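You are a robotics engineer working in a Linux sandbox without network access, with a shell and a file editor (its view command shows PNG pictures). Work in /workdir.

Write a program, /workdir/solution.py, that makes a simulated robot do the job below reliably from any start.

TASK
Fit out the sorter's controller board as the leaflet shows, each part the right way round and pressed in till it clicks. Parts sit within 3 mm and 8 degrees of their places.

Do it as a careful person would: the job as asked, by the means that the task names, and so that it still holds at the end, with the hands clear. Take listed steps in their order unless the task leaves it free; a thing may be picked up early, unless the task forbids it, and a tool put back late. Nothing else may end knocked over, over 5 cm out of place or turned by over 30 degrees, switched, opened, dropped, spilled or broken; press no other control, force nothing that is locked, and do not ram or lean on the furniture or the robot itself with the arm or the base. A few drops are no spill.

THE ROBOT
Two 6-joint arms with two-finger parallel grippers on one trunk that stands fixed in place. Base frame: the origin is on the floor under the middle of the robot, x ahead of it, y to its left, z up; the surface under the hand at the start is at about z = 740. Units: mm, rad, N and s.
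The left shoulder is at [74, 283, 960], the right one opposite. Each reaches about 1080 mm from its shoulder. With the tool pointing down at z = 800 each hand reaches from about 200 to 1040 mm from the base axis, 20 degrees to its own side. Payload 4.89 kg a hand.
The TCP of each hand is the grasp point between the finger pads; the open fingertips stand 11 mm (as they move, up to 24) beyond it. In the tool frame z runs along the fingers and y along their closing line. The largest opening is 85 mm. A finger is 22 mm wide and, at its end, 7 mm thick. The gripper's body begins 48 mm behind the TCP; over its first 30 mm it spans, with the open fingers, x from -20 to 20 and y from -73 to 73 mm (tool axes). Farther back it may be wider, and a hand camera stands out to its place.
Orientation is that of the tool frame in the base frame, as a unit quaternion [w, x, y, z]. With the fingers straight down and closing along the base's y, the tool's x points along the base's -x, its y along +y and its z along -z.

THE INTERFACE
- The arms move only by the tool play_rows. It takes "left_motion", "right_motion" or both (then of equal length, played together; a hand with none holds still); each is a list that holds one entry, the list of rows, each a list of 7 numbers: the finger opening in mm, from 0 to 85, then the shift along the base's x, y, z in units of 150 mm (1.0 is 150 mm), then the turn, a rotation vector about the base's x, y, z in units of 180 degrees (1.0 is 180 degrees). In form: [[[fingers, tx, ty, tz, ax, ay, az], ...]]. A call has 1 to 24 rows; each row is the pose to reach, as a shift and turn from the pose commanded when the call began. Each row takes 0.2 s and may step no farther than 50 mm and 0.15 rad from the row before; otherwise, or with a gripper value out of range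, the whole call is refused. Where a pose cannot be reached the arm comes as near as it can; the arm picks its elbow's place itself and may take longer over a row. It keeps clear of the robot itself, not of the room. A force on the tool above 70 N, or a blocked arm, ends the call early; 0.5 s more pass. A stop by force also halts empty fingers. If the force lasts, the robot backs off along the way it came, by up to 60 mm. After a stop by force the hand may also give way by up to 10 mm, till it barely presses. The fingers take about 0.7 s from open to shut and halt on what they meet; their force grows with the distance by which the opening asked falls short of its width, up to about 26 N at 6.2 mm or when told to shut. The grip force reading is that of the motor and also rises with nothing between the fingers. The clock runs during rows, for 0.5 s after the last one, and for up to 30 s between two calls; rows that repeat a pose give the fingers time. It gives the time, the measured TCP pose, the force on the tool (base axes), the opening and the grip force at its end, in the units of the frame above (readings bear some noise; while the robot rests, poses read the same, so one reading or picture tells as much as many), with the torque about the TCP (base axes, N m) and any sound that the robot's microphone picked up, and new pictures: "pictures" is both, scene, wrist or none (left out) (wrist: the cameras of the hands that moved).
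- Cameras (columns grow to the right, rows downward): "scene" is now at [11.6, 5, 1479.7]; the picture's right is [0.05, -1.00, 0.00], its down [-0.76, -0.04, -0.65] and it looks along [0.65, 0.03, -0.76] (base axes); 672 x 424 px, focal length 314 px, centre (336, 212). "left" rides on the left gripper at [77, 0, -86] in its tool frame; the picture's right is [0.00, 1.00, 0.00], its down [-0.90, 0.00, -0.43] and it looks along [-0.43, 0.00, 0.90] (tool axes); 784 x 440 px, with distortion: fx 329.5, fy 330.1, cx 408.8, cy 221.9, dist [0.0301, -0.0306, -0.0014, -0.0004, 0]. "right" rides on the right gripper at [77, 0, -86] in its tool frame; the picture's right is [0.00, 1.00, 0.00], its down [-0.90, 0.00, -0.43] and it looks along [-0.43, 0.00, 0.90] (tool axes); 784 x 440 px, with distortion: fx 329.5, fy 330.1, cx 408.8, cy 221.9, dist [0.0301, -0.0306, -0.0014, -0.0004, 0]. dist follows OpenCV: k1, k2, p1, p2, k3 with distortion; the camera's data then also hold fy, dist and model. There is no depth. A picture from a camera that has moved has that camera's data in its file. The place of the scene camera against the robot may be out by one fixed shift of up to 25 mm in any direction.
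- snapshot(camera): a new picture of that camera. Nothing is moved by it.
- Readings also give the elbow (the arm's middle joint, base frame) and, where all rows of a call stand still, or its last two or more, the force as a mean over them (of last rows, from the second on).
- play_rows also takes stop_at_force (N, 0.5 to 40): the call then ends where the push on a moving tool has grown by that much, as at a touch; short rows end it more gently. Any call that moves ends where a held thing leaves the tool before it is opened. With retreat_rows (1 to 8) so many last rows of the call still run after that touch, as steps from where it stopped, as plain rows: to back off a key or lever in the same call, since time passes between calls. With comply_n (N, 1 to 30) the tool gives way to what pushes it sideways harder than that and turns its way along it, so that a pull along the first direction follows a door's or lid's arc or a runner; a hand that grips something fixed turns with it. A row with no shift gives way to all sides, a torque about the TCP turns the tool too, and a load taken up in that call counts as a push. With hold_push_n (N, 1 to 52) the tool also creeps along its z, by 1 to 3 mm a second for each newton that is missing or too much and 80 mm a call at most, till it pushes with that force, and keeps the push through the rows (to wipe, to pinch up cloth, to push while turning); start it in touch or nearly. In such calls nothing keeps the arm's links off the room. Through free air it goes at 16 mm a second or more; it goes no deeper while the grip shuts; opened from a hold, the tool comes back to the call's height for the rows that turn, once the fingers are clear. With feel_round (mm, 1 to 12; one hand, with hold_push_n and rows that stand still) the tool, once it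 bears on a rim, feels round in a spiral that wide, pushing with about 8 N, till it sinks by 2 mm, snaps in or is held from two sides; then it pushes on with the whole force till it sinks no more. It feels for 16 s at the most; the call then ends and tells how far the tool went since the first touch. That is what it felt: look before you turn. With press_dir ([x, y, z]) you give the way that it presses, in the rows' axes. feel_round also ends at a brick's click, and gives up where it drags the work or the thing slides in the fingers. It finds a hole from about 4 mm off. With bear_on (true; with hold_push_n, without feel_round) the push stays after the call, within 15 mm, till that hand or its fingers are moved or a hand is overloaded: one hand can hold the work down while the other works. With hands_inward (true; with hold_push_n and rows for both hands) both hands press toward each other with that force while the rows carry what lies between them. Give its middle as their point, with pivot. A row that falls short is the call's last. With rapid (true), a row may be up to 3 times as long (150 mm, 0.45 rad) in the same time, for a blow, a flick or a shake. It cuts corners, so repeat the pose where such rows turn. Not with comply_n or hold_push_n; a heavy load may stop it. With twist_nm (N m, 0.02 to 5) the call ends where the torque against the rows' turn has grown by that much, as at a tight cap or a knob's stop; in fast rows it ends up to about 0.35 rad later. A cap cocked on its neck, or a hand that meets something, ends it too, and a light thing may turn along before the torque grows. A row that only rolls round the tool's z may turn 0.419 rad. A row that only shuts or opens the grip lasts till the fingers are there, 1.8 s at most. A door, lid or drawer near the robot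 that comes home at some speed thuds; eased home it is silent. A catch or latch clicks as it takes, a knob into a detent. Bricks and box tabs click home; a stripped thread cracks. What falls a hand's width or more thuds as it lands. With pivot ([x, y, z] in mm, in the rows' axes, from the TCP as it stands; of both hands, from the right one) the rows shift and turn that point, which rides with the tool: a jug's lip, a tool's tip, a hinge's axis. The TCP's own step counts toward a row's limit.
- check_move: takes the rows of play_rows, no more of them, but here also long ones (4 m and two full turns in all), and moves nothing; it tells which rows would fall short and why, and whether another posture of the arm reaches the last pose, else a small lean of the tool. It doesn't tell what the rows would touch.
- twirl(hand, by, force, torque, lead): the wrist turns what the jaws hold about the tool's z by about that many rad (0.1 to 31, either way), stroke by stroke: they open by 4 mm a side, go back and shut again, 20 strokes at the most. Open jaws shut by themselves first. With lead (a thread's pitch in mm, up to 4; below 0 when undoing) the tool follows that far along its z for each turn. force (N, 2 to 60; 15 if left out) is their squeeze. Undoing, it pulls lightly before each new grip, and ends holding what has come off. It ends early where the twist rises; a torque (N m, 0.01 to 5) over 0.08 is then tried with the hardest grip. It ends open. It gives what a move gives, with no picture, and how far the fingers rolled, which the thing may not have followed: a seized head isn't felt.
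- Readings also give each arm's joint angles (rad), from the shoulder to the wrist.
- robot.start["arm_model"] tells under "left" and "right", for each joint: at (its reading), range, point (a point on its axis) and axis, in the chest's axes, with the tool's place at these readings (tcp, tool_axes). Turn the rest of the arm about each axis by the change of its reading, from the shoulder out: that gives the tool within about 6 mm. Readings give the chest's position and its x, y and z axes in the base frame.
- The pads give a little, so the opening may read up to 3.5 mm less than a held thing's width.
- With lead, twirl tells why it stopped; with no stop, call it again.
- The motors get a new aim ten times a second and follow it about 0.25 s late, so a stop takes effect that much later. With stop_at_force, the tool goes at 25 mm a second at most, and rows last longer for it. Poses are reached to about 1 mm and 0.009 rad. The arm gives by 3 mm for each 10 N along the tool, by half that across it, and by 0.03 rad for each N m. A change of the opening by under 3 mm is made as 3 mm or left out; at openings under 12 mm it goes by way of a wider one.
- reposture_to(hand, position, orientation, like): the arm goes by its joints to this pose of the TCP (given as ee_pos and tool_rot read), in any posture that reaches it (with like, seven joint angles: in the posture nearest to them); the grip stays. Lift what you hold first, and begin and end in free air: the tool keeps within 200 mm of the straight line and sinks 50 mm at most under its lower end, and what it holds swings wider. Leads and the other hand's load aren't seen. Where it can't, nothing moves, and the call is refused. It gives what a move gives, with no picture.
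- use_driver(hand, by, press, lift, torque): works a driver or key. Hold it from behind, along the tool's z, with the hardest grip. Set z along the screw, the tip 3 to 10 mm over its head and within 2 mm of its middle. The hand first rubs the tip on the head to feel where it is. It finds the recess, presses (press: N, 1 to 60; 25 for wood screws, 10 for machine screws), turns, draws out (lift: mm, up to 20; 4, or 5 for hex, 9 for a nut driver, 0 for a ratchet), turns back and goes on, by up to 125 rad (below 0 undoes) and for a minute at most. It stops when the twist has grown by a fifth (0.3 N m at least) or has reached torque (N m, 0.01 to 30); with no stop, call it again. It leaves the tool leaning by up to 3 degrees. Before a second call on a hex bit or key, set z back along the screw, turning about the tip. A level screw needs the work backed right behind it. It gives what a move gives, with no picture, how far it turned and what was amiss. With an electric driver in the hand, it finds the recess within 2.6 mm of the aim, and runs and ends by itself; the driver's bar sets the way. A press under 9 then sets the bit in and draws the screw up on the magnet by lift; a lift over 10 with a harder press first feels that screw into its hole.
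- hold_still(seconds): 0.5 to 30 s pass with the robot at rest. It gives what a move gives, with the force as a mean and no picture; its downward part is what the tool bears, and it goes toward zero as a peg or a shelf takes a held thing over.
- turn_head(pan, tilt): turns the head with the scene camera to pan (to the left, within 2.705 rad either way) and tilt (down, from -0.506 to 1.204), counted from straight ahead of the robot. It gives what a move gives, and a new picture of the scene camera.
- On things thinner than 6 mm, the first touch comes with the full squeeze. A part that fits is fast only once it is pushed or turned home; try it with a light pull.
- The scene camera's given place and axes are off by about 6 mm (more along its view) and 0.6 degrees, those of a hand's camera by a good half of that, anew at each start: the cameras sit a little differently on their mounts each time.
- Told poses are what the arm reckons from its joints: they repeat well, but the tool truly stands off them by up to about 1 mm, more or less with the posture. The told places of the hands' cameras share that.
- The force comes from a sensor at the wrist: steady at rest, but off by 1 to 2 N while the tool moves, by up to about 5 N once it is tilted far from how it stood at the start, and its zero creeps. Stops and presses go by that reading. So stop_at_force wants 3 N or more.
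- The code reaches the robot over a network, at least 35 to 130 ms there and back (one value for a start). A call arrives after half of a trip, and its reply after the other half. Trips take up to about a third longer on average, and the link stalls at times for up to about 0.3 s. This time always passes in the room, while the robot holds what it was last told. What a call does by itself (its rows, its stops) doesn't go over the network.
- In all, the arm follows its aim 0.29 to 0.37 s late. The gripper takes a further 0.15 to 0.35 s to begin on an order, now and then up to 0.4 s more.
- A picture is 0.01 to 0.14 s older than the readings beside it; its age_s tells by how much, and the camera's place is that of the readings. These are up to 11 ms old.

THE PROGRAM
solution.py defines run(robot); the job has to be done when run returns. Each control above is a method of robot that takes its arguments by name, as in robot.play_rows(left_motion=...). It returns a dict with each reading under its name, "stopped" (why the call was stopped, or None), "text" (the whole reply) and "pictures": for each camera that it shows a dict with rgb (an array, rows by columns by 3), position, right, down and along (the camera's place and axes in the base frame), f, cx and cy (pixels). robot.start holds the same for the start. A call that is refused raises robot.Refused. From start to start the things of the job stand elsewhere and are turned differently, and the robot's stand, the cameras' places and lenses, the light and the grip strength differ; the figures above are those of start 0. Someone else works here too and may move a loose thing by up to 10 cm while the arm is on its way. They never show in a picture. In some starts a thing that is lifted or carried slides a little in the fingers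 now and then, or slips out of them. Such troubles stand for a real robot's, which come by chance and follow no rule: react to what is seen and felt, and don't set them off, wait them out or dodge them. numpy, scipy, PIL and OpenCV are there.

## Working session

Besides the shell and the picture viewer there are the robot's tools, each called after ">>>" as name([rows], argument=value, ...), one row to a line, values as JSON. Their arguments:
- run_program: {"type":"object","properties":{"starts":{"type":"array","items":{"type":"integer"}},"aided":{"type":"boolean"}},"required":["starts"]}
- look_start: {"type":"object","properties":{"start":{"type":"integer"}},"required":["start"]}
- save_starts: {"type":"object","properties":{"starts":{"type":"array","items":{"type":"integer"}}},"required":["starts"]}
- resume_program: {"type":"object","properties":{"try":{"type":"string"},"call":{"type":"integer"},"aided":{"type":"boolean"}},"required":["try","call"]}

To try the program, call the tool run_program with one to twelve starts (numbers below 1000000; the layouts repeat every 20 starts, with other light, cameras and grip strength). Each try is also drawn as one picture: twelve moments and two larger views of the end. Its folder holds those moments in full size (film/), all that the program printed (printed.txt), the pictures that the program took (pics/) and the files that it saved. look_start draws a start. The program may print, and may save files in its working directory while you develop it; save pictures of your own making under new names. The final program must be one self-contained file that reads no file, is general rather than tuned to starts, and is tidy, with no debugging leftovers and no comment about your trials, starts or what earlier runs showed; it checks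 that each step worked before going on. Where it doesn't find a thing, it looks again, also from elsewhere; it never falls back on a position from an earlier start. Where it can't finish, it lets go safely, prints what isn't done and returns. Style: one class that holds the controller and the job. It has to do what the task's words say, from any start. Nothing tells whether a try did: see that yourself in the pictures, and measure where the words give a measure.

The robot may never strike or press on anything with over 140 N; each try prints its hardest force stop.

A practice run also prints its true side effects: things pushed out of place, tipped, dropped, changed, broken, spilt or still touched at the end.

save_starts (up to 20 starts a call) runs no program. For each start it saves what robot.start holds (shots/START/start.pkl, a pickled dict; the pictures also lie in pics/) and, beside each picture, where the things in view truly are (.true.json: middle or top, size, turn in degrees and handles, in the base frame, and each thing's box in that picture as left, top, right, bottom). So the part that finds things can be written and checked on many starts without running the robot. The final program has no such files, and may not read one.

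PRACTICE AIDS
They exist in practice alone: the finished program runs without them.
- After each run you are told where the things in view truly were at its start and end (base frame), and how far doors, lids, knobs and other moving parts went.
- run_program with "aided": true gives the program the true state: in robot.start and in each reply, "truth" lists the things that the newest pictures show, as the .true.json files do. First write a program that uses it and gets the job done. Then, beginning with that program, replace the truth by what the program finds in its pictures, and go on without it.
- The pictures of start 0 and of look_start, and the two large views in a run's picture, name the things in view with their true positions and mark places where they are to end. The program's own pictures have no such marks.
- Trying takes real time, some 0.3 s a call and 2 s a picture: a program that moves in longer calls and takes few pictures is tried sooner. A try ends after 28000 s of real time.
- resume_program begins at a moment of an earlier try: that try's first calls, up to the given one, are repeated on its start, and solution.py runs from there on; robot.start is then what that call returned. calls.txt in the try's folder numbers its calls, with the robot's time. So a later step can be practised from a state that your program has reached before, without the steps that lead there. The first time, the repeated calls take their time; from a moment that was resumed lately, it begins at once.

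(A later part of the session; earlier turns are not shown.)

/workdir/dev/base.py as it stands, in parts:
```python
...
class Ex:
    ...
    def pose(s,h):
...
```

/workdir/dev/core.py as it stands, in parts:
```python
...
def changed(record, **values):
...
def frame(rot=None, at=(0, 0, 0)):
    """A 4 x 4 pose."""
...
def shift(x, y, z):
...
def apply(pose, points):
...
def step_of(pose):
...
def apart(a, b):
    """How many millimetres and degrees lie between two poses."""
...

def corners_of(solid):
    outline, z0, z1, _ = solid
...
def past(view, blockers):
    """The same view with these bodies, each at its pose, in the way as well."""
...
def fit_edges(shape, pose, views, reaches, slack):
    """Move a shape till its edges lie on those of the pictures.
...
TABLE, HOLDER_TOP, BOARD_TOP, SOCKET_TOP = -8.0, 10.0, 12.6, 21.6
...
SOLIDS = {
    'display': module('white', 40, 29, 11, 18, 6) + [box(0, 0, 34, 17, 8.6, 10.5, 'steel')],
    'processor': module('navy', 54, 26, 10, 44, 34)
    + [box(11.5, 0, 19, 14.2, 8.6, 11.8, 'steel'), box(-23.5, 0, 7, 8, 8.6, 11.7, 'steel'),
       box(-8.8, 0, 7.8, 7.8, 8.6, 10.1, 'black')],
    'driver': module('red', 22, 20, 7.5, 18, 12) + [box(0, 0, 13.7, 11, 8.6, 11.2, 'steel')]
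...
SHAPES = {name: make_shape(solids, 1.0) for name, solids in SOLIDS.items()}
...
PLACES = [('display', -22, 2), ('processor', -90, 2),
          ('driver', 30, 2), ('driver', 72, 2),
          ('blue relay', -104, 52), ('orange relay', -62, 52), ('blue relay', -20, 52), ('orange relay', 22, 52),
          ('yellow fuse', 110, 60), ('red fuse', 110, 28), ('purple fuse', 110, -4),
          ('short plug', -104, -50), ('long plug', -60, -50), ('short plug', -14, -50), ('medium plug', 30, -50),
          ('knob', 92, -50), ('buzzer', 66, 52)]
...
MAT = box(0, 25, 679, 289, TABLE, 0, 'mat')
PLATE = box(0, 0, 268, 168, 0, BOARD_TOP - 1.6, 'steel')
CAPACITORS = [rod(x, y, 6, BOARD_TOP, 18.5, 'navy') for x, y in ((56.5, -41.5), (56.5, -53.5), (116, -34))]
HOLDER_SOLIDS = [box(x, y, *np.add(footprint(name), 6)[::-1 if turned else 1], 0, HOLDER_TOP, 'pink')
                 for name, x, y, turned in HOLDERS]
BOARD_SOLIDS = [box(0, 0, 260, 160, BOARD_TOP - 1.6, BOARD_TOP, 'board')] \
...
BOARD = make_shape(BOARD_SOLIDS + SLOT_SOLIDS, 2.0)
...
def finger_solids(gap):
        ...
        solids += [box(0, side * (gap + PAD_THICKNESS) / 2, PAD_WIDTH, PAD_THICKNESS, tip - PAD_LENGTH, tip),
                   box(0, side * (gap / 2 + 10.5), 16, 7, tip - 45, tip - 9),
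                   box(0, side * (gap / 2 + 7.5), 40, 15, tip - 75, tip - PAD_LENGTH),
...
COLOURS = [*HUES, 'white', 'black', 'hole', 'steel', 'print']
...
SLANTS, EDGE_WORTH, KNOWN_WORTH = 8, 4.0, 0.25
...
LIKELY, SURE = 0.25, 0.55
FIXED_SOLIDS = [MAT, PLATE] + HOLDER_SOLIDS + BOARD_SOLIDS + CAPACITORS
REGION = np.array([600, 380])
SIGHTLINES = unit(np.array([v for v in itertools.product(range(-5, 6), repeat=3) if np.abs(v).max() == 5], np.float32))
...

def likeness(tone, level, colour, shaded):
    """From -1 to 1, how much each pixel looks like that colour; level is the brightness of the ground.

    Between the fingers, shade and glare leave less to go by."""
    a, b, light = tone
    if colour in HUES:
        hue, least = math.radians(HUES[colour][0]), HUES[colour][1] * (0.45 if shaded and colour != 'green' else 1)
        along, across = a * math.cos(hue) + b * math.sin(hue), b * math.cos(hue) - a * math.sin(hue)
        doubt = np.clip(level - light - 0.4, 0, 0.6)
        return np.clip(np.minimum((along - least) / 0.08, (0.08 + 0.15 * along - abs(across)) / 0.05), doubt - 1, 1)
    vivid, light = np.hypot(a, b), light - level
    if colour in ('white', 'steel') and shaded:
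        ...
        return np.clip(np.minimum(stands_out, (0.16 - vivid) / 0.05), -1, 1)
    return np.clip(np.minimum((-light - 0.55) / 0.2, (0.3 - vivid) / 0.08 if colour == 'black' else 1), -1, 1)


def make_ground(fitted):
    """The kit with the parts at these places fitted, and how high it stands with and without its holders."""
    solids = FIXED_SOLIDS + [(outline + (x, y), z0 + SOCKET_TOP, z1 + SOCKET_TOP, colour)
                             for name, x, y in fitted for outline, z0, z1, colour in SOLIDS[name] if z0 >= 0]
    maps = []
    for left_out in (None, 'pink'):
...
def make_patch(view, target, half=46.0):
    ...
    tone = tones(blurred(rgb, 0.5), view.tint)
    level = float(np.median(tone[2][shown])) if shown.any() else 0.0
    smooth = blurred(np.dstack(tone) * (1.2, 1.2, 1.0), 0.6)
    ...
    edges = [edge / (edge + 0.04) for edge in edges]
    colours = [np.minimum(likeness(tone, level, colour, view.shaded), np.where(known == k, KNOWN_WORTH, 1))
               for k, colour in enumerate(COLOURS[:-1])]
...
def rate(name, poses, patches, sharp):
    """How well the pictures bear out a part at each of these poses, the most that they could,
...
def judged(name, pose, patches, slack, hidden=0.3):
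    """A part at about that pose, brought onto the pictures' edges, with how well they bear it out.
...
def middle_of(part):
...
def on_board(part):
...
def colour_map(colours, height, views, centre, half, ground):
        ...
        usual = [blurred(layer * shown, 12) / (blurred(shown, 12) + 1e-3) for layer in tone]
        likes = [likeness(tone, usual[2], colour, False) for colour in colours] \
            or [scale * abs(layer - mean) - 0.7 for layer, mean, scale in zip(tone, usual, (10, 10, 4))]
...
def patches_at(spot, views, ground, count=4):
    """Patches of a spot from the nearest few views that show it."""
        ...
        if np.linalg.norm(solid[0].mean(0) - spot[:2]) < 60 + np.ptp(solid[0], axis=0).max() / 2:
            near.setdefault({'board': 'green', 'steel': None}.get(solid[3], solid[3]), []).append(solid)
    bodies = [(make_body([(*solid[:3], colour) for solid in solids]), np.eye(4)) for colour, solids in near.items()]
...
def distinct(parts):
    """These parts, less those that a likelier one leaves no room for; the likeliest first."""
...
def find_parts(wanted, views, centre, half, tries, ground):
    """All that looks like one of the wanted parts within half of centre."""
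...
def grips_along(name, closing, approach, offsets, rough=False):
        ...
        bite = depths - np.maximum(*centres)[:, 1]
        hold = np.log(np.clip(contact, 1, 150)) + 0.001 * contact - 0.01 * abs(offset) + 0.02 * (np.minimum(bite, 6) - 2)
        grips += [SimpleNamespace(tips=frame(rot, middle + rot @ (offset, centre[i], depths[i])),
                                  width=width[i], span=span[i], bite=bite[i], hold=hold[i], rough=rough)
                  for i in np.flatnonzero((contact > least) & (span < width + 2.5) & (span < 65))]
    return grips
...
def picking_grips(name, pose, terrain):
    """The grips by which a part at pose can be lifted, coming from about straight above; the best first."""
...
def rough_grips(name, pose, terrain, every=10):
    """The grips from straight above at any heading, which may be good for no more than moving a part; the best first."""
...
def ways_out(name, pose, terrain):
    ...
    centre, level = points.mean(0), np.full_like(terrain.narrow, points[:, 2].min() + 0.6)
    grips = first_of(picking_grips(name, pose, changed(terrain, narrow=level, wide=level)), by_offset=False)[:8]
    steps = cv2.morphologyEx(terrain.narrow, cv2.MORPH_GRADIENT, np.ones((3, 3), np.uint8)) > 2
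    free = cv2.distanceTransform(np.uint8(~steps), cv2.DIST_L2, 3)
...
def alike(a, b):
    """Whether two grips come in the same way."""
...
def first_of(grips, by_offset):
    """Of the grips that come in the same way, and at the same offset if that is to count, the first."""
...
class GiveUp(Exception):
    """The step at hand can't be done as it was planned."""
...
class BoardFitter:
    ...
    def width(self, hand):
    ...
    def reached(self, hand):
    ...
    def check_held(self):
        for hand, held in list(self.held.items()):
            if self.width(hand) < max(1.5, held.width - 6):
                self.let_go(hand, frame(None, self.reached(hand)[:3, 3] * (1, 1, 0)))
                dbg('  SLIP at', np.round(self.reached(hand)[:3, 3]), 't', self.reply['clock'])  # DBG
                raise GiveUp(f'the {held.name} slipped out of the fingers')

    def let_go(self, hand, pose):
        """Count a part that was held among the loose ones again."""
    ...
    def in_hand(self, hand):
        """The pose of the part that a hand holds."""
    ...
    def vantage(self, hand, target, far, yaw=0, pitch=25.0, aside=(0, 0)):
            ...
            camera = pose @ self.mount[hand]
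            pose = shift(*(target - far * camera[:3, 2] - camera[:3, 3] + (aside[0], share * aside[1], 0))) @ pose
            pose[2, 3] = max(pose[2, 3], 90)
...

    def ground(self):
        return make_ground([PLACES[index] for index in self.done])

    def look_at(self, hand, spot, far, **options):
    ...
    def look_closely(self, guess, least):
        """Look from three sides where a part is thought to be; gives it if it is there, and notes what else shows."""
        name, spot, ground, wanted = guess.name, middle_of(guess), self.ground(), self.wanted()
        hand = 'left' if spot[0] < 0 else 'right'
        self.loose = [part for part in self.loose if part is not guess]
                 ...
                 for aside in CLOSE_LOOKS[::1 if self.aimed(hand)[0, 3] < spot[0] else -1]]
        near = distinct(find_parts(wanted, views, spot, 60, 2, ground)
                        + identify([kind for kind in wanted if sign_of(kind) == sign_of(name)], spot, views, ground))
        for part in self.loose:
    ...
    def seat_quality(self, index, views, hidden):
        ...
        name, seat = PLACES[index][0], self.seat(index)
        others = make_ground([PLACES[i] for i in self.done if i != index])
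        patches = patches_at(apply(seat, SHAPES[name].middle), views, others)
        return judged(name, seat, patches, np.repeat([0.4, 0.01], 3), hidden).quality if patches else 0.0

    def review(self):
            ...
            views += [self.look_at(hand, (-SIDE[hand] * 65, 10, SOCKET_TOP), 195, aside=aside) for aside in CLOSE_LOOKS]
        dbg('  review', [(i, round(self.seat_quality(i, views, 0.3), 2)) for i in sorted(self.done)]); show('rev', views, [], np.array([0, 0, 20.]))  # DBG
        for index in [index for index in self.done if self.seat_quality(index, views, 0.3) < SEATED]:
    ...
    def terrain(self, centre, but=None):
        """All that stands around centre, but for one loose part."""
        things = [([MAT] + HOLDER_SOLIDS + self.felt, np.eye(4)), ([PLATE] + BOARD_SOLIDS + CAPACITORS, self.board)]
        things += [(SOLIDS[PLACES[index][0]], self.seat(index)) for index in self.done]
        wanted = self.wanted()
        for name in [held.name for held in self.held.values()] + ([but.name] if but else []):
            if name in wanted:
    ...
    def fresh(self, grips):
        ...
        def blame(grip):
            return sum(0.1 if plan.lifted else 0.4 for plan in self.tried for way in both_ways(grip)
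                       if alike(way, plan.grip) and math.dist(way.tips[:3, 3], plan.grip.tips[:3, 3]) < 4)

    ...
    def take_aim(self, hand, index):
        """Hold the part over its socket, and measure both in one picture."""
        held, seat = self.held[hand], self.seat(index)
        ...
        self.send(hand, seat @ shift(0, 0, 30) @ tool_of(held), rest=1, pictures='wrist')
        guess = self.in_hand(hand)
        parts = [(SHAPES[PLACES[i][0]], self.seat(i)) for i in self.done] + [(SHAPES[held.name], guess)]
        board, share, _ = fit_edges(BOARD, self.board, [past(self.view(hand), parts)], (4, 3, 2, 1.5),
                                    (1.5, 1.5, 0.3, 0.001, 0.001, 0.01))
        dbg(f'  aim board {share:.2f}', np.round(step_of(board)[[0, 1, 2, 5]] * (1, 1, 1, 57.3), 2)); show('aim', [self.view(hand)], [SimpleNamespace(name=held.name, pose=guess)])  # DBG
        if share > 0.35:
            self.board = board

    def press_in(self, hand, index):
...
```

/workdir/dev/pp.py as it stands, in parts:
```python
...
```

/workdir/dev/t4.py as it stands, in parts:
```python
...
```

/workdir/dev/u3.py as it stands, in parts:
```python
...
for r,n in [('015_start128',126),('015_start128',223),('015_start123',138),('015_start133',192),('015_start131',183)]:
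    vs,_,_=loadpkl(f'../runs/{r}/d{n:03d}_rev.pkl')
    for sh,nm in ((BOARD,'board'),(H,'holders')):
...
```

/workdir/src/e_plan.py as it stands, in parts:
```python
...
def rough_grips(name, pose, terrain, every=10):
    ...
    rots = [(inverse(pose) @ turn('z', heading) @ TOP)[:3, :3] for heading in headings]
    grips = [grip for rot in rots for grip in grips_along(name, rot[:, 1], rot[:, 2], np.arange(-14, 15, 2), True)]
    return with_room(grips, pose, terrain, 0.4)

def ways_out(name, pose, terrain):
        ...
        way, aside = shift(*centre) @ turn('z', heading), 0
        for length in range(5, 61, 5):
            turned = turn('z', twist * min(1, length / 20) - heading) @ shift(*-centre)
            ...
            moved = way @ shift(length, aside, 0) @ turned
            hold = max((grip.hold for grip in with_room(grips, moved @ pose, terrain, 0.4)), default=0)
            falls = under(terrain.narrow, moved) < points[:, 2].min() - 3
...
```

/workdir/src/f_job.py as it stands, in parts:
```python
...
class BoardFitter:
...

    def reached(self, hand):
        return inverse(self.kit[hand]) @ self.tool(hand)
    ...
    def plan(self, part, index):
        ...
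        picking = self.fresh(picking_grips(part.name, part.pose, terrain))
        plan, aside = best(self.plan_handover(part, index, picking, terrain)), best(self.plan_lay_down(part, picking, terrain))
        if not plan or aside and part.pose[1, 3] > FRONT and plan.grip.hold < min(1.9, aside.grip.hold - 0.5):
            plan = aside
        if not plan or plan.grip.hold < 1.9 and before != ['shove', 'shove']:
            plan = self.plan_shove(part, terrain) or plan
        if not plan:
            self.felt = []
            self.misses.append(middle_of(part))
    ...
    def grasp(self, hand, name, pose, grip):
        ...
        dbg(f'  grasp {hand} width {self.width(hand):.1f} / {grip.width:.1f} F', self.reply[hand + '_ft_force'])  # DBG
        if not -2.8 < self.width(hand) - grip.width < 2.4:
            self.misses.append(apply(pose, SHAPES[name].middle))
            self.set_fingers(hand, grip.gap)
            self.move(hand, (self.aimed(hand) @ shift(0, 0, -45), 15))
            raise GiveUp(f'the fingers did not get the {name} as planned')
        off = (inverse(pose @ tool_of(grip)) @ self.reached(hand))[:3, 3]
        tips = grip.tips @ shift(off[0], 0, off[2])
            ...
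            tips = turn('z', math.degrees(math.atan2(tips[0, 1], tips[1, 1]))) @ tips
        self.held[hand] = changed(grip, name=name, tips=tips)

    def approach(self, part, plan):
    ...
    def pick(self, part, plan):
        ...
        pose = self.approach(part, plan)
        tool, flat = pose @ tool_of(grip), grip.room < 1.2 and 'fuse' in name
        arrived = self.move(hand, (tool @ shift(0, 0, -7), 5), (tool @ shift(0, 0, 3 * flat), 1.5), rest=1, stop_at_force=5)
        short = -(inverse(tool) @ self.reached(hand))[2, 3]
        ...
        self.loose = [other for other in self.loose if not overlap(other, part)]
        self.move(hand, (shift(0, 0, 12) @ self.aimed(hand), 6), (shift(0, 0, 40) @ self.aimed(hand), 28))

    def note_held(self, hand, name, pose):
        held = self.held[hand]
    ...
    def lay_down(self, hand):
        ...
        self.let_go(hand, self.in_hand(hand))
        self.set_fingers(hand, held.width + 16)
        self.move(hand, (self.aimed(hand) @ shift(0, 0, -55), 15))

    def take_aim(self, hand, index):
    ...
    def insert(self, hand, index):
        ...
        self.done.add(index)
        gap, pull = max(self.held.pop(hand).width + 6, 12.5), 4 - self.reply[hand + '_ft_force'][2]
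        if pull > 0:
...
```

View /workdir/pics/a.png

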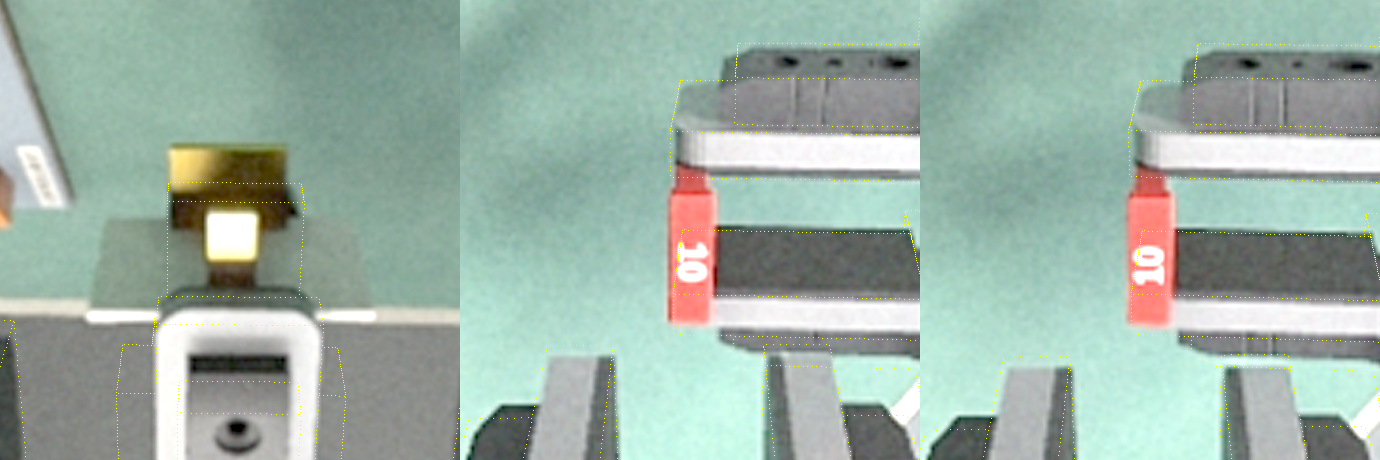

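```bash
cd /workdir; python - <<'E'
def sub(f,*pairs):
    s=open('src/'+f).read()
    for a,b in pairs:
        assert s.count(a)==1,(f,a,s.count(a))
        s=s.replace(a,b)
    open('src/'+f,'w').write(s)
sub('a_geo.py',('''def corners_of(solid):''','''def placed(solids, pose):
    """These solids at a pose that leaves them upright."""
    return [(outline @ pose[:2, :2].T + pose[:2, 3], z0 + pose[2, 3], z1 + pose[2, 3], colour)
            for outline, z0, z1, colour in solids]


def corners_of(solid):'''))
sub('b_models.py',('tip - 45, tip - 9)','tip - 45, tip - 7.5)'))
sub('d_parts.py',
('FIXED_SOLIDS = [MAT, PLATE] + HOLDER_SOLIDS + BOARD_SOLIDS + CAPACITORS\n',''),
('''def likeness(tone, level, colour, shaded):
    """From -1 to 1, how much each pixel looks like that colour; level is the brightness of the ground.

    Between the fingers, shade and glare leave less to go by."""
    a, b, light = tone
''','''def likeness(tone, usual, colour, shaded):
    """From -1 to 1, how much each pixel looks like that colour, against the usual tone of the ground.

    Between the fingers, shade and glare leave less to go by. The green board is as dark as a black part."""
    a, b, light = tone[0], tone[1], tone[2] - usual[2]
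'''),
('np.clip(level - light - 0.4, 0, 0.6)','np.clip(-light - 0.4, 0, 0.6)'),
('vivid, light = np.hypot(a, b), light - level','vivid = np.hypot(a, b)'),
('''    return np.clip(np.minimum((-light - 0.55) / 0.2, (0.3 - vivid) / 0.08 if colour == 'black' else 1), -1, 1)
''','''    dark = (-light - 0.55) / 0.2
    if colour == 'black':
        grey = np.minimum(dark + np.clip(-20 * usual[0] - 5, 0, 3.5), (0.14 - vivid) / 0.05)
        dark = np.maximum(np.minimum(dark, (0.3 - vivid) / 0.08), grey)
    return np.clip(dark, -1, 1)
'''),
('''def make_ground(fitted):
    """The kit with the parts at these places fitted, and how high it stands with and without its holders."""
    solids = FIXED_SOLIDS + [(outline + (x, y), z0 + SOCKET_TOP, z1 + SOCKET_TOP, colour)
                             for name, x, y in fitted for outline, z0, z1, colour in SOLIDS[name] if z0 >= 0]
''','''def make_ground(fitted, board):
    """The kit with the parts at these places fitted, and how high it stands with and without its holders."""
    parts = [solid for name, x, y in fitted for solid in placed(SOLIDS[name], shift(x, y, SOCKET_TOP))
             if solid[1] >= SOCKET_TOP]
    solids = [MAT] + HOLDER_SOLIDS + placed([PLATE] + BOARD_SOLIDS + CAPACITORS + parts, board)
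'''),
('level = float(np.median(tone[2][shown])) if shown.any() else 0.0','usual = [float(np.median(layer[shown])) if shown.any() else 0.0 for layer in tone]'),
('likeness(tone, level, colour, view.shaded)','likeness(tone, usual, colour, view.shaded)'),
('likeness(tone, usual[2], colour, False)','likeness(tone, usual, colour, False)'),
("{'board': 'green', 'steel': None}","{'board': 'green', 'steel': 'black'}"),
)
sub('e_plan.py',
('''                  for i in np.flatnonzero((contact > least) & (span < width + 2.5) & (span < 65))]''',
 '''                  for i in np.flatnonzero((contact > least) & sure & (span < np.minimum(width + 2.5, 65)))]'''),
('''        hold = np.log(''','''        sure = (bite > 1.4) | (depths > z.max() - 1.5)
        hold = np.log('''),
('''    grips = first_of(picking_grips(name, pose, changed(terrain, narrow=level, wide=level)), by_offset=False)[:8]
''','''    grips = first_of(rough_grips(name, pose, changed(terrain, narrow=level, wide=level), 30), by_offset=True)[:48]
'''),
)
sub('f_job.py',
('''            if self.width(hand) < max(1.5, held.width - 6):
                self.let_go(hand, frame(None, self.reached(hand)[:3, 3] * (1, 1, 0)))
                dbg('  SLIP at', np.round(self.reached(hand)[:3, 3]), 't', self.reply['clock'])  # DBG
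                raise GiveUp(f'the {held.name} slipped out of the fingers')
''','''            if self.width(hand) < 1.5:
                self.let_go(hand, frame(None, self.reached(hand)[:3, 3] * (1, 1, 0)))
                dbg('  SLIP at', np.round(self.reached(hand)[:3, 3]), 't', self.reply['clock'])  # DBG
                raise GiveUp(f'the {held.name} slipped out of the fingers')
            if self.width(hand) < held.width - 6:
                held.width = self.width(hand)
                raise GiveUp(f'the {held.name} turned in the fingers')
'''),
("(aside[0], share * aside[1], 0))) @ pose","share * np.r_[aside, 0])) @ pose"),
('''    def ground(self):
        return make_ground([PLACES[index] for index in self.done])
''','''    def ground(self, but=None):
        return make_ground([PLACES[index] for index in self.done if index != but], self.board)

    def find_board(self, views):
        """Bring the board's pose up to date, as it may have been pushed a little."""
        parts, fits = [(SHAPES[PLACES[index][0]], self.seat(index)) for index in self.done], []
        for x, y in sorted(itertools.product(range(-8, 9, 4), repeat=2), key=np.linalg.norm):
            fits.append(fit_edges(BOARD, self.board @ shift(x, y, 0), [past(view, parts) for view in views],
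                                  (4, 3, 2, 1.5), (1.5, 1.5, 0.3, 0.001, 0.001, 0.01)))
            if fits[-1][1] > 0.66:
                break
        board, share, _ = max(fits, key=lambda fit: fit[1])
        dbg(f'  board {share:.2f} {len(fits)}', np.round(step_of(board)[[0, 1, 2, 5]] * (1, 1, 1, 57.3), 2))  # DBG
        if share > 0.45:
            self.board = board
'''),
('''        name, spot, ground, wanted = guess.name, middle_of(guess), self.ground(), self.wanted()
''','''        name, spot, wanted = guess.name, middle_of(guess), self.wanted()
'''),
('''        near = distinct(find_parts(wanted, views, spot, 60, 2, ground)
''','''        if on_board(guess):
            self.find_board(views)
        ground = self.ground()
        near = distinct(find_parts(wanted, views, spot, 60, 2, ground)
'''),
('''        others = make_ground([PLACES[i] for i in self.done if i != index])
        patches = patches_at(apply(seat, SHAPES[name].middle), views, others)
''','''        patches = patches_at(apply(seat, SHAPES[name].middle), views, self.ground(but=index))
'''),
('''        dbg('  review',''','''        self.find_board(views)
        dbg('  review','''),
('''        things = [([MAT] + HOLDER_SOLIDS + self.felt, np.eye(4)), ([PLATE] + BOARD_SOLIDS + CAPACITORS, self.board)]
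        things += [(SOLIDS[PLACES[index][0]], self.seat(index)) for index in self.done]
        wanted = self.wanted()
''','''        things, wanted = [(self.ground().solids + self.felt, np.eye(4))], self.wanted()
'''),
('''        guess = self.in_hand(hand)
        parts = [(SHAPES[PLACES[i][0]], self.seat(i)) for i in self.done] + [(SHAPES[held.name], guess)]
        board, share, _ = fit_edges(BOARD, self.board, [past(self.view(hand), parts)], (4, 3, 2, 1.5),
                                    (1.5, 1.5, 0.3, 0.001, 0.001, 0.01))
        dbg(f'  aim board {share:.2f}', np.round(step_of(board)[[0, 1, 2, 5]] * (1, 1, 1, 57.3), 2)); show('aim', [self.view(hand)], [SimpleNamespace(name=held.name, pose=guess)])  # DBG
        if share > 0.35:
            self.board = board
''','''        self.find_board([past(self.view(hand), [(SHAPES[held.name], self.in_hand(hand))])])
        show('aim', [self.view(hand)], [SimpleNamespace(name=held.name, pose=self.in_hand(hand))])  # DBG
'''),
('"""Hold the part over its socket, and measure both in one picture."""','"""Hold the part over its socket, and measure the board from there."""'),
('''                       if alike(way, plan.grip) and math.dist(way.tips[:3, 3], plan.grip.tips[:3, 3]) < 4)''',
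 '''                       if np.less(apart(way.tips, plan.grip.tips), (4, 7)).all())'''),
)
E
cat dev/stress.py; cat dev/reg.py dev/regd.py; grep -n "make_ground\|likeness(" dev/*.py | grep -v core.py | cut -c1-60; grep -h "aim board" runs/015*/log.txt | awk '{print $3}' | sort | uniq -c
```

```text
# practice harness: drops parts on purpose, logs the truth
DROPS={}
_rng=[None]
def _due(self,phase):
    if _rng[0] is None: _rng[0]=np.random.default_rng(int(abs(self.kit['left'][:3,3]).sum()*1000))
    if self.step not in DROPS: DROPS[self.step]=_rng[0].choice(['carry','aim','none'],p=[.2,.45,.35])
    if DROPS[self.step]==phase: DROPS[self.step]='none'; return True
def _drop(self,hand,goal,still):
    held=self.held[hand]
    if still: self.send(hand,goal); self.set_fingers(hand,min(85,held.width+10))
    else:
        self.travel({OTHER[hand]:self.home(OTHER[hand])})
        rows=self.route(hand,goal); k=int(_rng[0].integers(1,max(2,len(rows)-3)))
        self.play({hand:rows[:k]}); self.gap[hand]=min(85,held.width+10); self.play({hand:rows[k:k+4] or rows[-1:]})
    self.let_go(hand,frame(None,self.reached(hand)[:3,3]*(1,1,0)))
    dbg('  DROP at',np.round(self.reached(hand)[:3,3]))
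    raise GiveUp('dropped on purpose')
_aim=BoardFitter.take_aim
def _take_aim(self,hand,index):
    if self.can_press(hand,index,self.held[hand]) and _due(self,'aim'):
        self.part_company(); r=_rng[0]
        _drop(self,hand,self.seat(index)@shift(0,0,r.uniform(30,60))@tool_of(self.held[hand]),r.random()<.35)
    return _aim(self,hand,index)
BoardFitter.take_aim=_take_aim
_over=BoardFitter.hand_over
def _hand_over(self,giver,take,index):
    m=self.meeting(giver,self.held[giver],take)
    if m is not None and _due(self,'carry'): self.part_company(); _drop(self,giver,m@tool_of(self.held[giver]),False)
    return _over(self,giver,take,index)
BoardFitter.hand_over=_hand_over
from q2 import *
out={}
for s in range(int(sys.argv[2]),20,int(sys.argv[3])):
    A,_,P,K=pickle.load(open(f'A{s}.pkl','rb')); f=mk(K); f.loose=distinct(P)
    for i,(n,_,_) in enumerate(PLACES):
        c=[p for p in f.loose if p.name==n]
        if c:
            p=c[0]
            try: out[s,i,n]=desc(f.plan(p,i))
            except GiveUp as e: out[s,i,n]=str(e)
            f.loose=[q for q in f.loose if q is not p]
        f.done.add(i)
pickle.dump(out,open(sys.argv[1],'wb'))
import pickle,sys,re
a={};b={}
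for k in 'ab': a.update(pickle.load(open(f'{sys.argv[1]}{k}.pkl','rb'))); b.update(pickle.load(open(f'{sys.argv[2]}{k}.pkl','rb')))
def st(x): return re.sub(r' h\d\.\d|take \d\.\d','',x)
def sq(x): return re.sub(r' +',' ',x).replace('-0.','0.').replace('0. ','0 ')
n=0;seen=set()
for k in a:
    if st(a[k])!=st(b[k]):
        n+=1
        if k[2].split()[-1] not in seen or a[k][:5]!=b[k][:5]: seen.add(k[2].split()[-1]); print(k,'\n  ',sq(a[k]),'\n  ',sq(b[k]))
print(n,len(a))
dev/k1.py:6:    vs,parts,spot=loadpkl(f); G=make_ground(PLAC
dev/k2.py:4:vs,parts,spot=loadpkl(f); G=make_ground(PLACES[:
dev/k3.py:6:        vs,parts,spot=loadpkl(f); G=make_ground(
dev/l2.py:13:    p=identify([n],t['c'],W,make_ground([]))[0]
dev/p5.py:3:ALL=[p[0] for p in PLACES]; G0=make_ground([])
dev/q3.py:16:    A,_,P,K=pickle.load(open(f'oldA/A{s}.pkl','
dev/t1.py:3:g=make_ground([PLACES[i] for i in (0,1,2)])
dev/t2.py:4:g=make_ground([]); t=time.time()
      1 0.39
      1 0.46
      1 0.47
      1 0.71
      7 0.72
      9 0.73
      8 0.74
     14 0.75
     16 0.76
     21 0.77
     25 0.78
     28 0.79
     26 0.80
     21 0.81
     15 0.82
      6 0.83
      1 0.84
```

```bash
cd /workdir; cat > dev/sub.py <<'E'
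def sub(f,*pairs):
    s=open('/workdir/src/'+f).read()
    for a,b in pairs:
        assert s.count(a)==1,(f,a,s.count(a))
        s=s.replace(a,b)
    open('/workdir/src/'+f,'w').write(s)
E
cd dev; python - <<'E'
from sub import sub
sub('e_plan.py',
('''    grips = [grip for rot in rots for grip in grips_along(name, rot[:, 1], rot[:, 2], np.arange(-14, 15, 2), True)]
''','''    grips = [changed(grip, hold=grip.hold - 0.8)
             for rot in rots for grip in grips_along(name, rot[:, 1], rot[:, 2], np.arange(-14, 15, 2), rough=True)]
'''),
("hold = max((grip.hold for grip in with_room(grips, moved @ pose, terrain, 0.4)), default=0)",
 "hold = max((grip.hold + 1 for grip in with_room(grips, moved @ pose, terrain, 0.4)), default=-1)"),
("for length in range(5, 61, 5):","for length in range(4, 61, 4):"),
("            hold = max((grip.hold + 1","            if length < 8:\n                continue\n            hold = max((grip.hold + 1"),
)
sub('f_job.py',
('''        plan, aside = best(self.plan_handover(part, index, picking, terrain)), best(self.plan_lay_down(part, picking, terrain))
        if not plan or aside and part.pose[1, 3] > FRONT and plan.grip.hold < min(1.9, aside.grip.hold - 0.5):
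            plan = aside
        if not plan or plan.grip.hold < 1.9 and before != ['shove', 'shove']:
            plan = self.plan_shove(part, terrain) or plan
        if not plan:
''','''        plan = best(self.plan_handover(part, index, picking, terrain))
        if plan and plan.grip.hold > (1.9 if part.pose[1, 3] > FRONT else 0.8):
            return plan
        grips = sorted(picking + self.fresh(rough_grips(part.name, part.pose, terrain)), key=lambda grip: -grip.hold)
        aside = best(self.plan_lay_down(part, grips, terrain))
        missed = sum(old.way == 'lay down' and not old.lifted for old in self.tried[-3:])
        if aside and aside.grip.hold > 0.8 * missed - 0.2:
            return aside
        options = [aside, plan]
        options.insert(2 * (before == ['shove', 'shove']), self.plan_shove(part, terrain))
        plan = next(filter(None, options), None)
        if not plan:
'''),
('''        if not -2.8 < self.width(hand) - grip.width < 2.4:
            self.misses.append(apply(pose, SHAPES[name].middle))
            self.set_fingers(hand, grip.gap)
            self.move(hand, (self.aimed(hand) @ shift(0, 0, -45), 15))
            raise GiveUp(f'the fingers did not get the {name} as planned')
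''','''        if not (3 if grip.rough else grip.width - 2.8) < self.width(hand) < grip.width + 2.4:
            self.misses.append(apply(pose, SHAPES[name].middle))
            self.release(hand, grip.gap)
            raise GiveUp(f'the fingers did not get the {name} as planned')
'''),
('''        self.held[hand] = changed(grip, name=name, tips=tips)
''','''        self.held[hand] = changed(grip, name=name, tips=tips, width=self.width(hand) if grip.rough else grip.width)

    def release(self, hand, gap):
        self.set_fingers(hand, gap)
        self.move(hand, (self.aimed(hand) @ shift(0, 0, -50), 15))
'''),
('''        self.set_fingers(hand, held.width + 16)
        self.move(hand, (self.aimed(hand) @ shift(0, 0, -55), 15))
''','''        self.release(hand, min(85.0, held.width + 16))
'''),
('''        tool, flat = pose @ tool_of(grip), grip.room < 1.2 and 'fuse' in name
''','''        tool, flat, unladen = pose @ tool_of(grip), grip.room < 1.2 and 'fuse' in name, self.load(hand)
'''),
('''        self.move(hand, (shift(0, 0, 12) @ self.aimed(hand), 6), (shift(0, 0, 40) @ self.aimed(hand), 28))

    def note_held''','''        self.move(hand, (shift(0, 0, 10) @ self.aimed(hand), 5), rest=1)
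        dbg(f'  load {self.load(hand) - unladen:.1f}')  # DBG
        if self.load(hand) > unladen + 2.5:
            self.move(hand, (shift(0, 0, -10) @ self.aimed(hand), 5), stop_at_force=self.load(hand) - unladen + 3)
            self.let_go(hand, part.pose)
            self.release(hand, grip.gap)
            raise GiveUp(f'the {name} did not come free')
        self.move(hand, (shift(0, 0, 30) @ self.aimed(hand), 15))

    def note_held'''),
('''    def reached(self, hand):''','''    def load(self, hand):
        """The downward force on a tool."""
        return -self.reply[hand + '_ft_force'][2]

    def reached(self, hand):'''),
("4 - self.reply[hand + '_ft_force'][2]","4 + self.load(hand)"),
("stop_at_force=self.load(hand) - unladen + 3)","stop_at_force=40)"),
)
E
cd ..; python dev/build.py; cd dev; sed -i 's/make_ground(\[\])/make_ground([],np.eye(4))/' p5.py q3.py; export OMP_NUM_THREADS=1; (python reg.py r2a.pkl 0 4 & python reg.py r2b.pkl 1 4; wait); python regd.py r1 r2 | cut -c1-170;  python t4.py 015_start131:97 015_start131:107 015_start133:57 015_start133:77 015_start133:108 015_start131:82 015_start138:85 015_start138:89
```

```text
(0, 9, 'red fuse') 
   hand over right h2.5 lean1 gap29 room0.5 [ 0 -1.1 -3.6] c[1. 0 0.] take 3.8 [0 0 12.] c[0 1. 0.] lean0 
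   hand over right h2.5 lean1 gap29 room0.6 [ 0 -1.1 -3.6] c[1. 0 0.] take 3.8 [0 0 12.] c[0 1. 0.] lean0
(0, 10, 'purple fuse') 
   shove [64. 1. 0.] w2.7 [168.5 41. 1.2] 
   lay down right h0.3 lean0 gap32 room0.8 [-10 -1.7 3.9] c[0 0 -1.]
(0, 11, 'short plug') 
   hand over left h3.9 lean0 gap25 room2.1 [ 0 -4.5 -7.3] c[1. 0 0.] take 5.1 [0 0 6.3] c[0 1. 0.] lean0 
   hand over left h3.8 lean0 gap25 room3.1 [ 0 -3.5 -7.3] c[1. 0 0.] take 5.1 [0 0 6.3] c[0 1. 0.] lean0
(0, 16, 'buzzer') 
   press right h4.4 lean1 gap27 room6.0 [0 0 2.] c[0 1. 0.] 
   press right h4.4 lean1 gap27 room4.5 [0 0 2.] c[0 1. 0.]
(4, 3, 'driver') 
   hand over left h2.5 lean0 gap29 room0.9 [ 0 3.4 -5.8] c[-1. 0 0.] take 4.2 [0 0 11.] c[0 1. 0.] lean0 
   hand over left h2.1 lean0 gap29 room0.4 [ 0 2.6 -10.3] c[-1. 0 0.] take 4.2 [0 0 11.] c[0 1. 0.] lean0
(4, 6, 'blue relay') 
   hand over left h4.8 lean0 gap34 room0.4 [ 0 -2.1 0.4] c[1. 0 0.] take 5.2 [0 0 14.9] c[0 1. 0.] lean0 
   hand over left h4.7 lean0 gap34 room2.4 [ 0 0.1 0.4] c[1. 0 0.] take 5.2 [0 0 14.9] c[0 1. 0.] lean0
(12, 8, 'yellow fuse') 
   shove [-2. -9. 0.] w1.3 [-362.9 56.8 -6.8] 
   lay down left h1.5 lean0 gap31 room0.9 [0.2 1.2 6. ] c[-1. 0 0.]
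(16, 8, 'yellow fuse') 
   shove [-28. 6. 0.] w3.3 [-166.9 -104.9 1.2] 
   lay down left h1.3 lean0 gap32 room0.5 [0 1.7 3.9] c[0 0 1.]
(5, 8, 'yellow fuse') 
   shove [-14. -31. 0.] w3.2 [-233. 35.2 1.2] 
   lay down left h1.2 lean0 gap30 room0.6 [-1.6 1.6 -5.9] c[-1. 0 0.]
28 166
015_start131:97 [ 74. -42.  15.] lay down right h1.2 lean0 gap32 room0.7 [-6.  -2.1  4. ] c[-0.  0. -1.]
015_start131:107 [ 93. -27.  16.] shove [-12.  -3.   0.] w1.7 [118.4 -18.6  15.2]
015_start133:57 [ 56. -26.  15.] lay down right h1.0 lean0 gap32 room1.0 [ 0.  -1.6  3.9] c[ 0.  0. -1.]
015_start133:77 [ 77. -24.  15.] lay down right h1.1 lean0 gap32 room0.5 [ 0.  -2.1  3.9] c[-0.  0. -1.]
015_start133:108 [136.  -4.   9.] lay down right h-0.2 lean0 gap32 room1.1 [-3.   3.8  5.1] c[-0. -0.  1.]
015_start131:82 [ 151. -132.   -5.] lay down right h1.0 lean0 gap32 room1.0 [-6.  -1.7  4. ] c[-0.  0. -1.]
015_start138:85 [195. -32.   3.] lay down right h1.7 lean0 gap32 room0.5 [ 0.  -2.1  3.9] c[ 0.  0. -1.]
015_start138:89 [219. -32.   3.] lay down right h1.5 lean0 gap25 room0.7 [0.  0.5 5.5] c[1. 0. 0.]
```

View /workdir/pics/a.png

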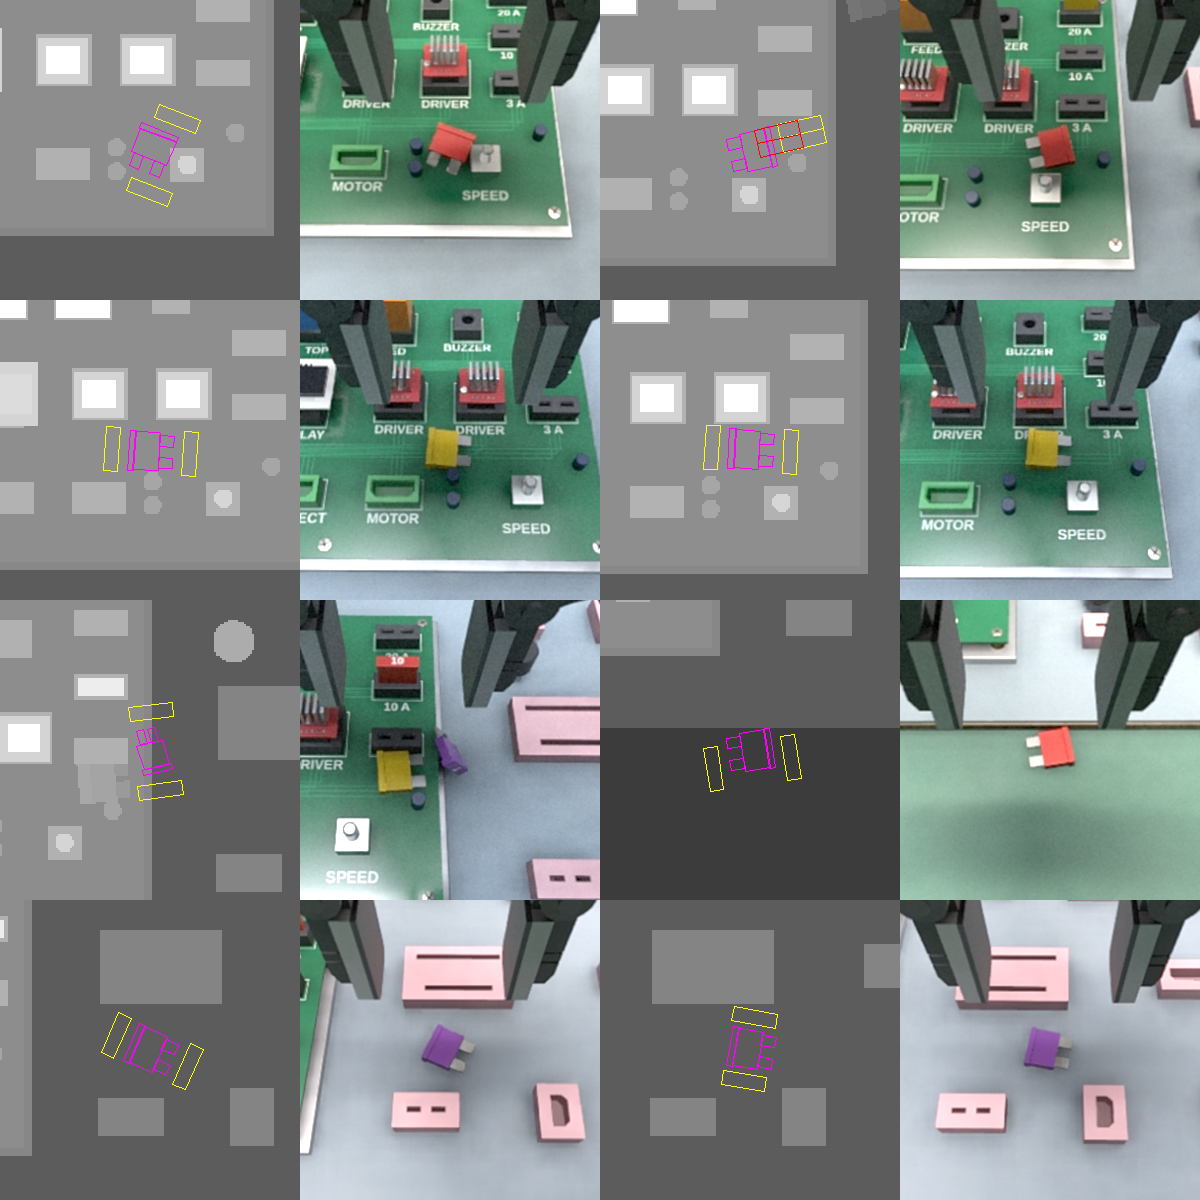

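```bash
cd /workdir/dev; export OMP_NUM_THREADS=1; python - <<'E'
from sub import sub
sub('e_plan.py',('bite > 1.4','bite > 1.6'))
E
cd ..; python dev/build.py; cd dev; cat > u5.py <<'E'
from pp import *
from lp import loadpkl
import core,glob,re
core.dbg=lambda *a:print(*a,end=' ')
def f_at(r,n):
    ps=[p for p in sorted(glob.glob(f'../runs/{r}/p[0-9]*.pkl')) if int(p[-7:-4])<=n]
    return state(ps[-1][8:])[0]
for a in sys.argv[1:]:
    r,n=a.split(':'); n=int(n); f=f_at(r,n); vs,_,_=loadpkl(f'../runs/{r}/d{n:03d}_rev.pkl')
    f.done.add(f.step); t=time.time(); f.find_board(vs)
    print(a,'%.0fs'%(time.time()-t),' '.join(f'{i}{"" if i in f.done else "X"}:{f.seat_quality(i,vs,.3):.2f}' for i in range(17)))
for g in sorted(glob.glob('../runs/015_start1*/d*_sat.pkl')):
    vs,parts,_=loadpkl(g)
    if parts[0].name=='buzzer':
        r=g.split('/')[2]; f=f_at(r,int(g[-11:-8])); f.board=parts[0].pose@shift(-66,-52,-SOCKET_TOP); print('%.2f'%f.seat_quality(16,[changed(vs[0],shaded=True)],.8),end=' ')
E
python u5.py 015_start128:126 015_start128:132 015_start123:138 015_start134:196 015_start139:172 015_start131:183 015_start133:192 015_start136:166 015_start138:212
```

```text
  board 0.78 4 [ 0.61  2.73 -0.15  0.63] 015_start128:126 2s 0:0.88 1:0.70 2:0.58 3:0.58 4:0.81 5:0.89 6:0.78 7:0.87 8:0.80 9:0.70 10X:0.00 11X:0.00 12X:0.00 13X:0.00 14X:0.00 15X:0.00 16X:0.00
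  board 0.74 4 [ 0.49  2.7  -0.24  0.68] 015_start128:132 1s 0:0.87 1:0.71 2X:0.54 3X:0.55 4:0.83 5:0.91 6:0.82 7:0.87 8X:0.79 9X:0.68 10X:0.00 11X:0.00 12X:0.00 13X:0.00 14X:0.00 15X:0.00 16X:0.00
  board 0.79 1 [-0.41  1.06 -0.09  0.03] 015_start123:138 1s 0:0.87 1:0.72 2:0.61 3:0.62 4:0.84 5:0.91 6:0.83 7:0.92 8:0.81 9:0.71 10:0.63 11:0.46 12:0.48 13:0.46 14:0.48 15:0.80 16:0.00
  board 0.81 1 [-0.29  1.   -0.15 -0.  ] 015_start134:196 1s 0:0.89 1:0.67 2:0.58 3:0.61 4:0.86 5:0.91 6:0.83 7:0.92 8X:0.00 9:0.71 10:0.55 11:0.51 12:0.49 13:0.44 14:0.42 15:0.76 16:0.00
  board 0.77 1 [-0.42  1.21 -0.    0.04] 015_start139:172 1s 0:0.87 1:0.73 2:0.62 3X:0.00 4:0.81 5:0.90 6:0.80 7:0.77 8:0.81 9:0.68 10:0.67 11:0.45 12:0.44 13:0.47 14:0.48 15:0.80 16:0.00
  board 0.78 1 [ 0.05  1.04 -0.03  0.02] 015_start131:183 1s 0:0.87 1:0.71 2:0.59 3:0.64 4:0.82 5:0.90 6:0.78 7:0.93 8:0.83 9X:0.00 10:0.67 11:0.45 12:0.45 13:0.47 14:0.47 15:0.79 16:0.00
  board 0.81 1 [ 0.23  1.2  -0.05 -0.02] 015_start133:192 1s 0:0.87 1:0.74 2:0.63 3:0.66 4:0.85 5:0.91 6:0.81 7:0.93 8X:0.00 9:0.72 10X:0.00 11:0.47 12:0.48 13:0.50 14:0.45 15:0.79 16:0.00
  board 0.78 1 [0.04 1.1  0.04 0.03] 015_start136:166 1s 0:0.88 1:0.76 2:0.63 3:0.58 4:0.84 5:0.92 6:0.81 7:0.94 8:0.83 9:0.71 10:0.71 11:0.46 12X:0.00 13:0.48 14:0.51 15:0.79 16:0.00
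  board 0.80 1 [-0.07  1.08  0.07 -0.01] 015_start138:212 1s 0:0.88 1:0.75 2:0.61 3:0.67 4:0.87 5:0.95 6:0.82 7:0.93 8:0.83 9:0.73 10:0.70 11:0.48 12:0.51 13:0.48 14:0.44 15X:0.00 16:0.00
0.42 0.35 0.27 0.30 0.00 0.25 0.35 0.51 0.00 0.51 0.50 0.31 
```

```bash
cd /workdir/dev; export OMP_NUM_THREADS=1; cat > u6.py <<'E'
from pp import *
from lp import loadpkl,sheet,tile
import glob
def f_at(r,n):
    ps=[p for p in sorted(glob.glob(f'../runs/{r}/p[0-9]*.pkl')) if int(p[-7:-4])<=n]
    return state(ps[-1][8:])[0]
r,n='015_start123',138; f=f_at(r,n); vs,_,_=loadpkl(f'../runs/{r}/d{n:03d}_rev.pkl'); f.done.add(16); f.find_board(vs)
seat=f.seat(16); ps=patches_at(apply(seat,SHAPES['buzzer'].middle),vs,f.ground(but=16))
j=judged('buzzer',seat,ps,np.repeat([.4,.01],3),.3); print(j.score,j.sight,j.quality,rate('buzzer',seat[None],ps,True))
ims=[]
for p in ps:
    print([np.round(x,1) for x in rate('buzzer',seat[None],[p],True)])
    k=SLANTS+COLOURS.index('black'); L=p.layers[1][k*p.size:(k+1)*p.size]
    ims+=[cv2.resize(cv2.cvtColor(np.uint8((L+1)*127),cv2.COLOR_GRAY2RGB),(200,200)),tile(p.view,[j],None,200,46)]
sheet(ims,4)
E
python u6.py
```

```text
-53.23941 1 0.0 (array([-207.92418], dtype=float32), array([1560.6232], dtype=float32), array([1560.6232], dtype=float32))
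[array([-12.1], dtype=float32), array([404.6], dtype=float32), array([404.6], dtype=float32)]
[array([-96.2], dtype=float32), array([392.2], dtype=float32), array([392.2], dtype=float32)]
[array([-36.5], dtype=float32), array([392.1], dtype=float32), array([392.1], dtype=float32)]
[array([-63.2], dtype=float32), array([371.8], dtype=float32), array([371.8], dtype=float32)]
```

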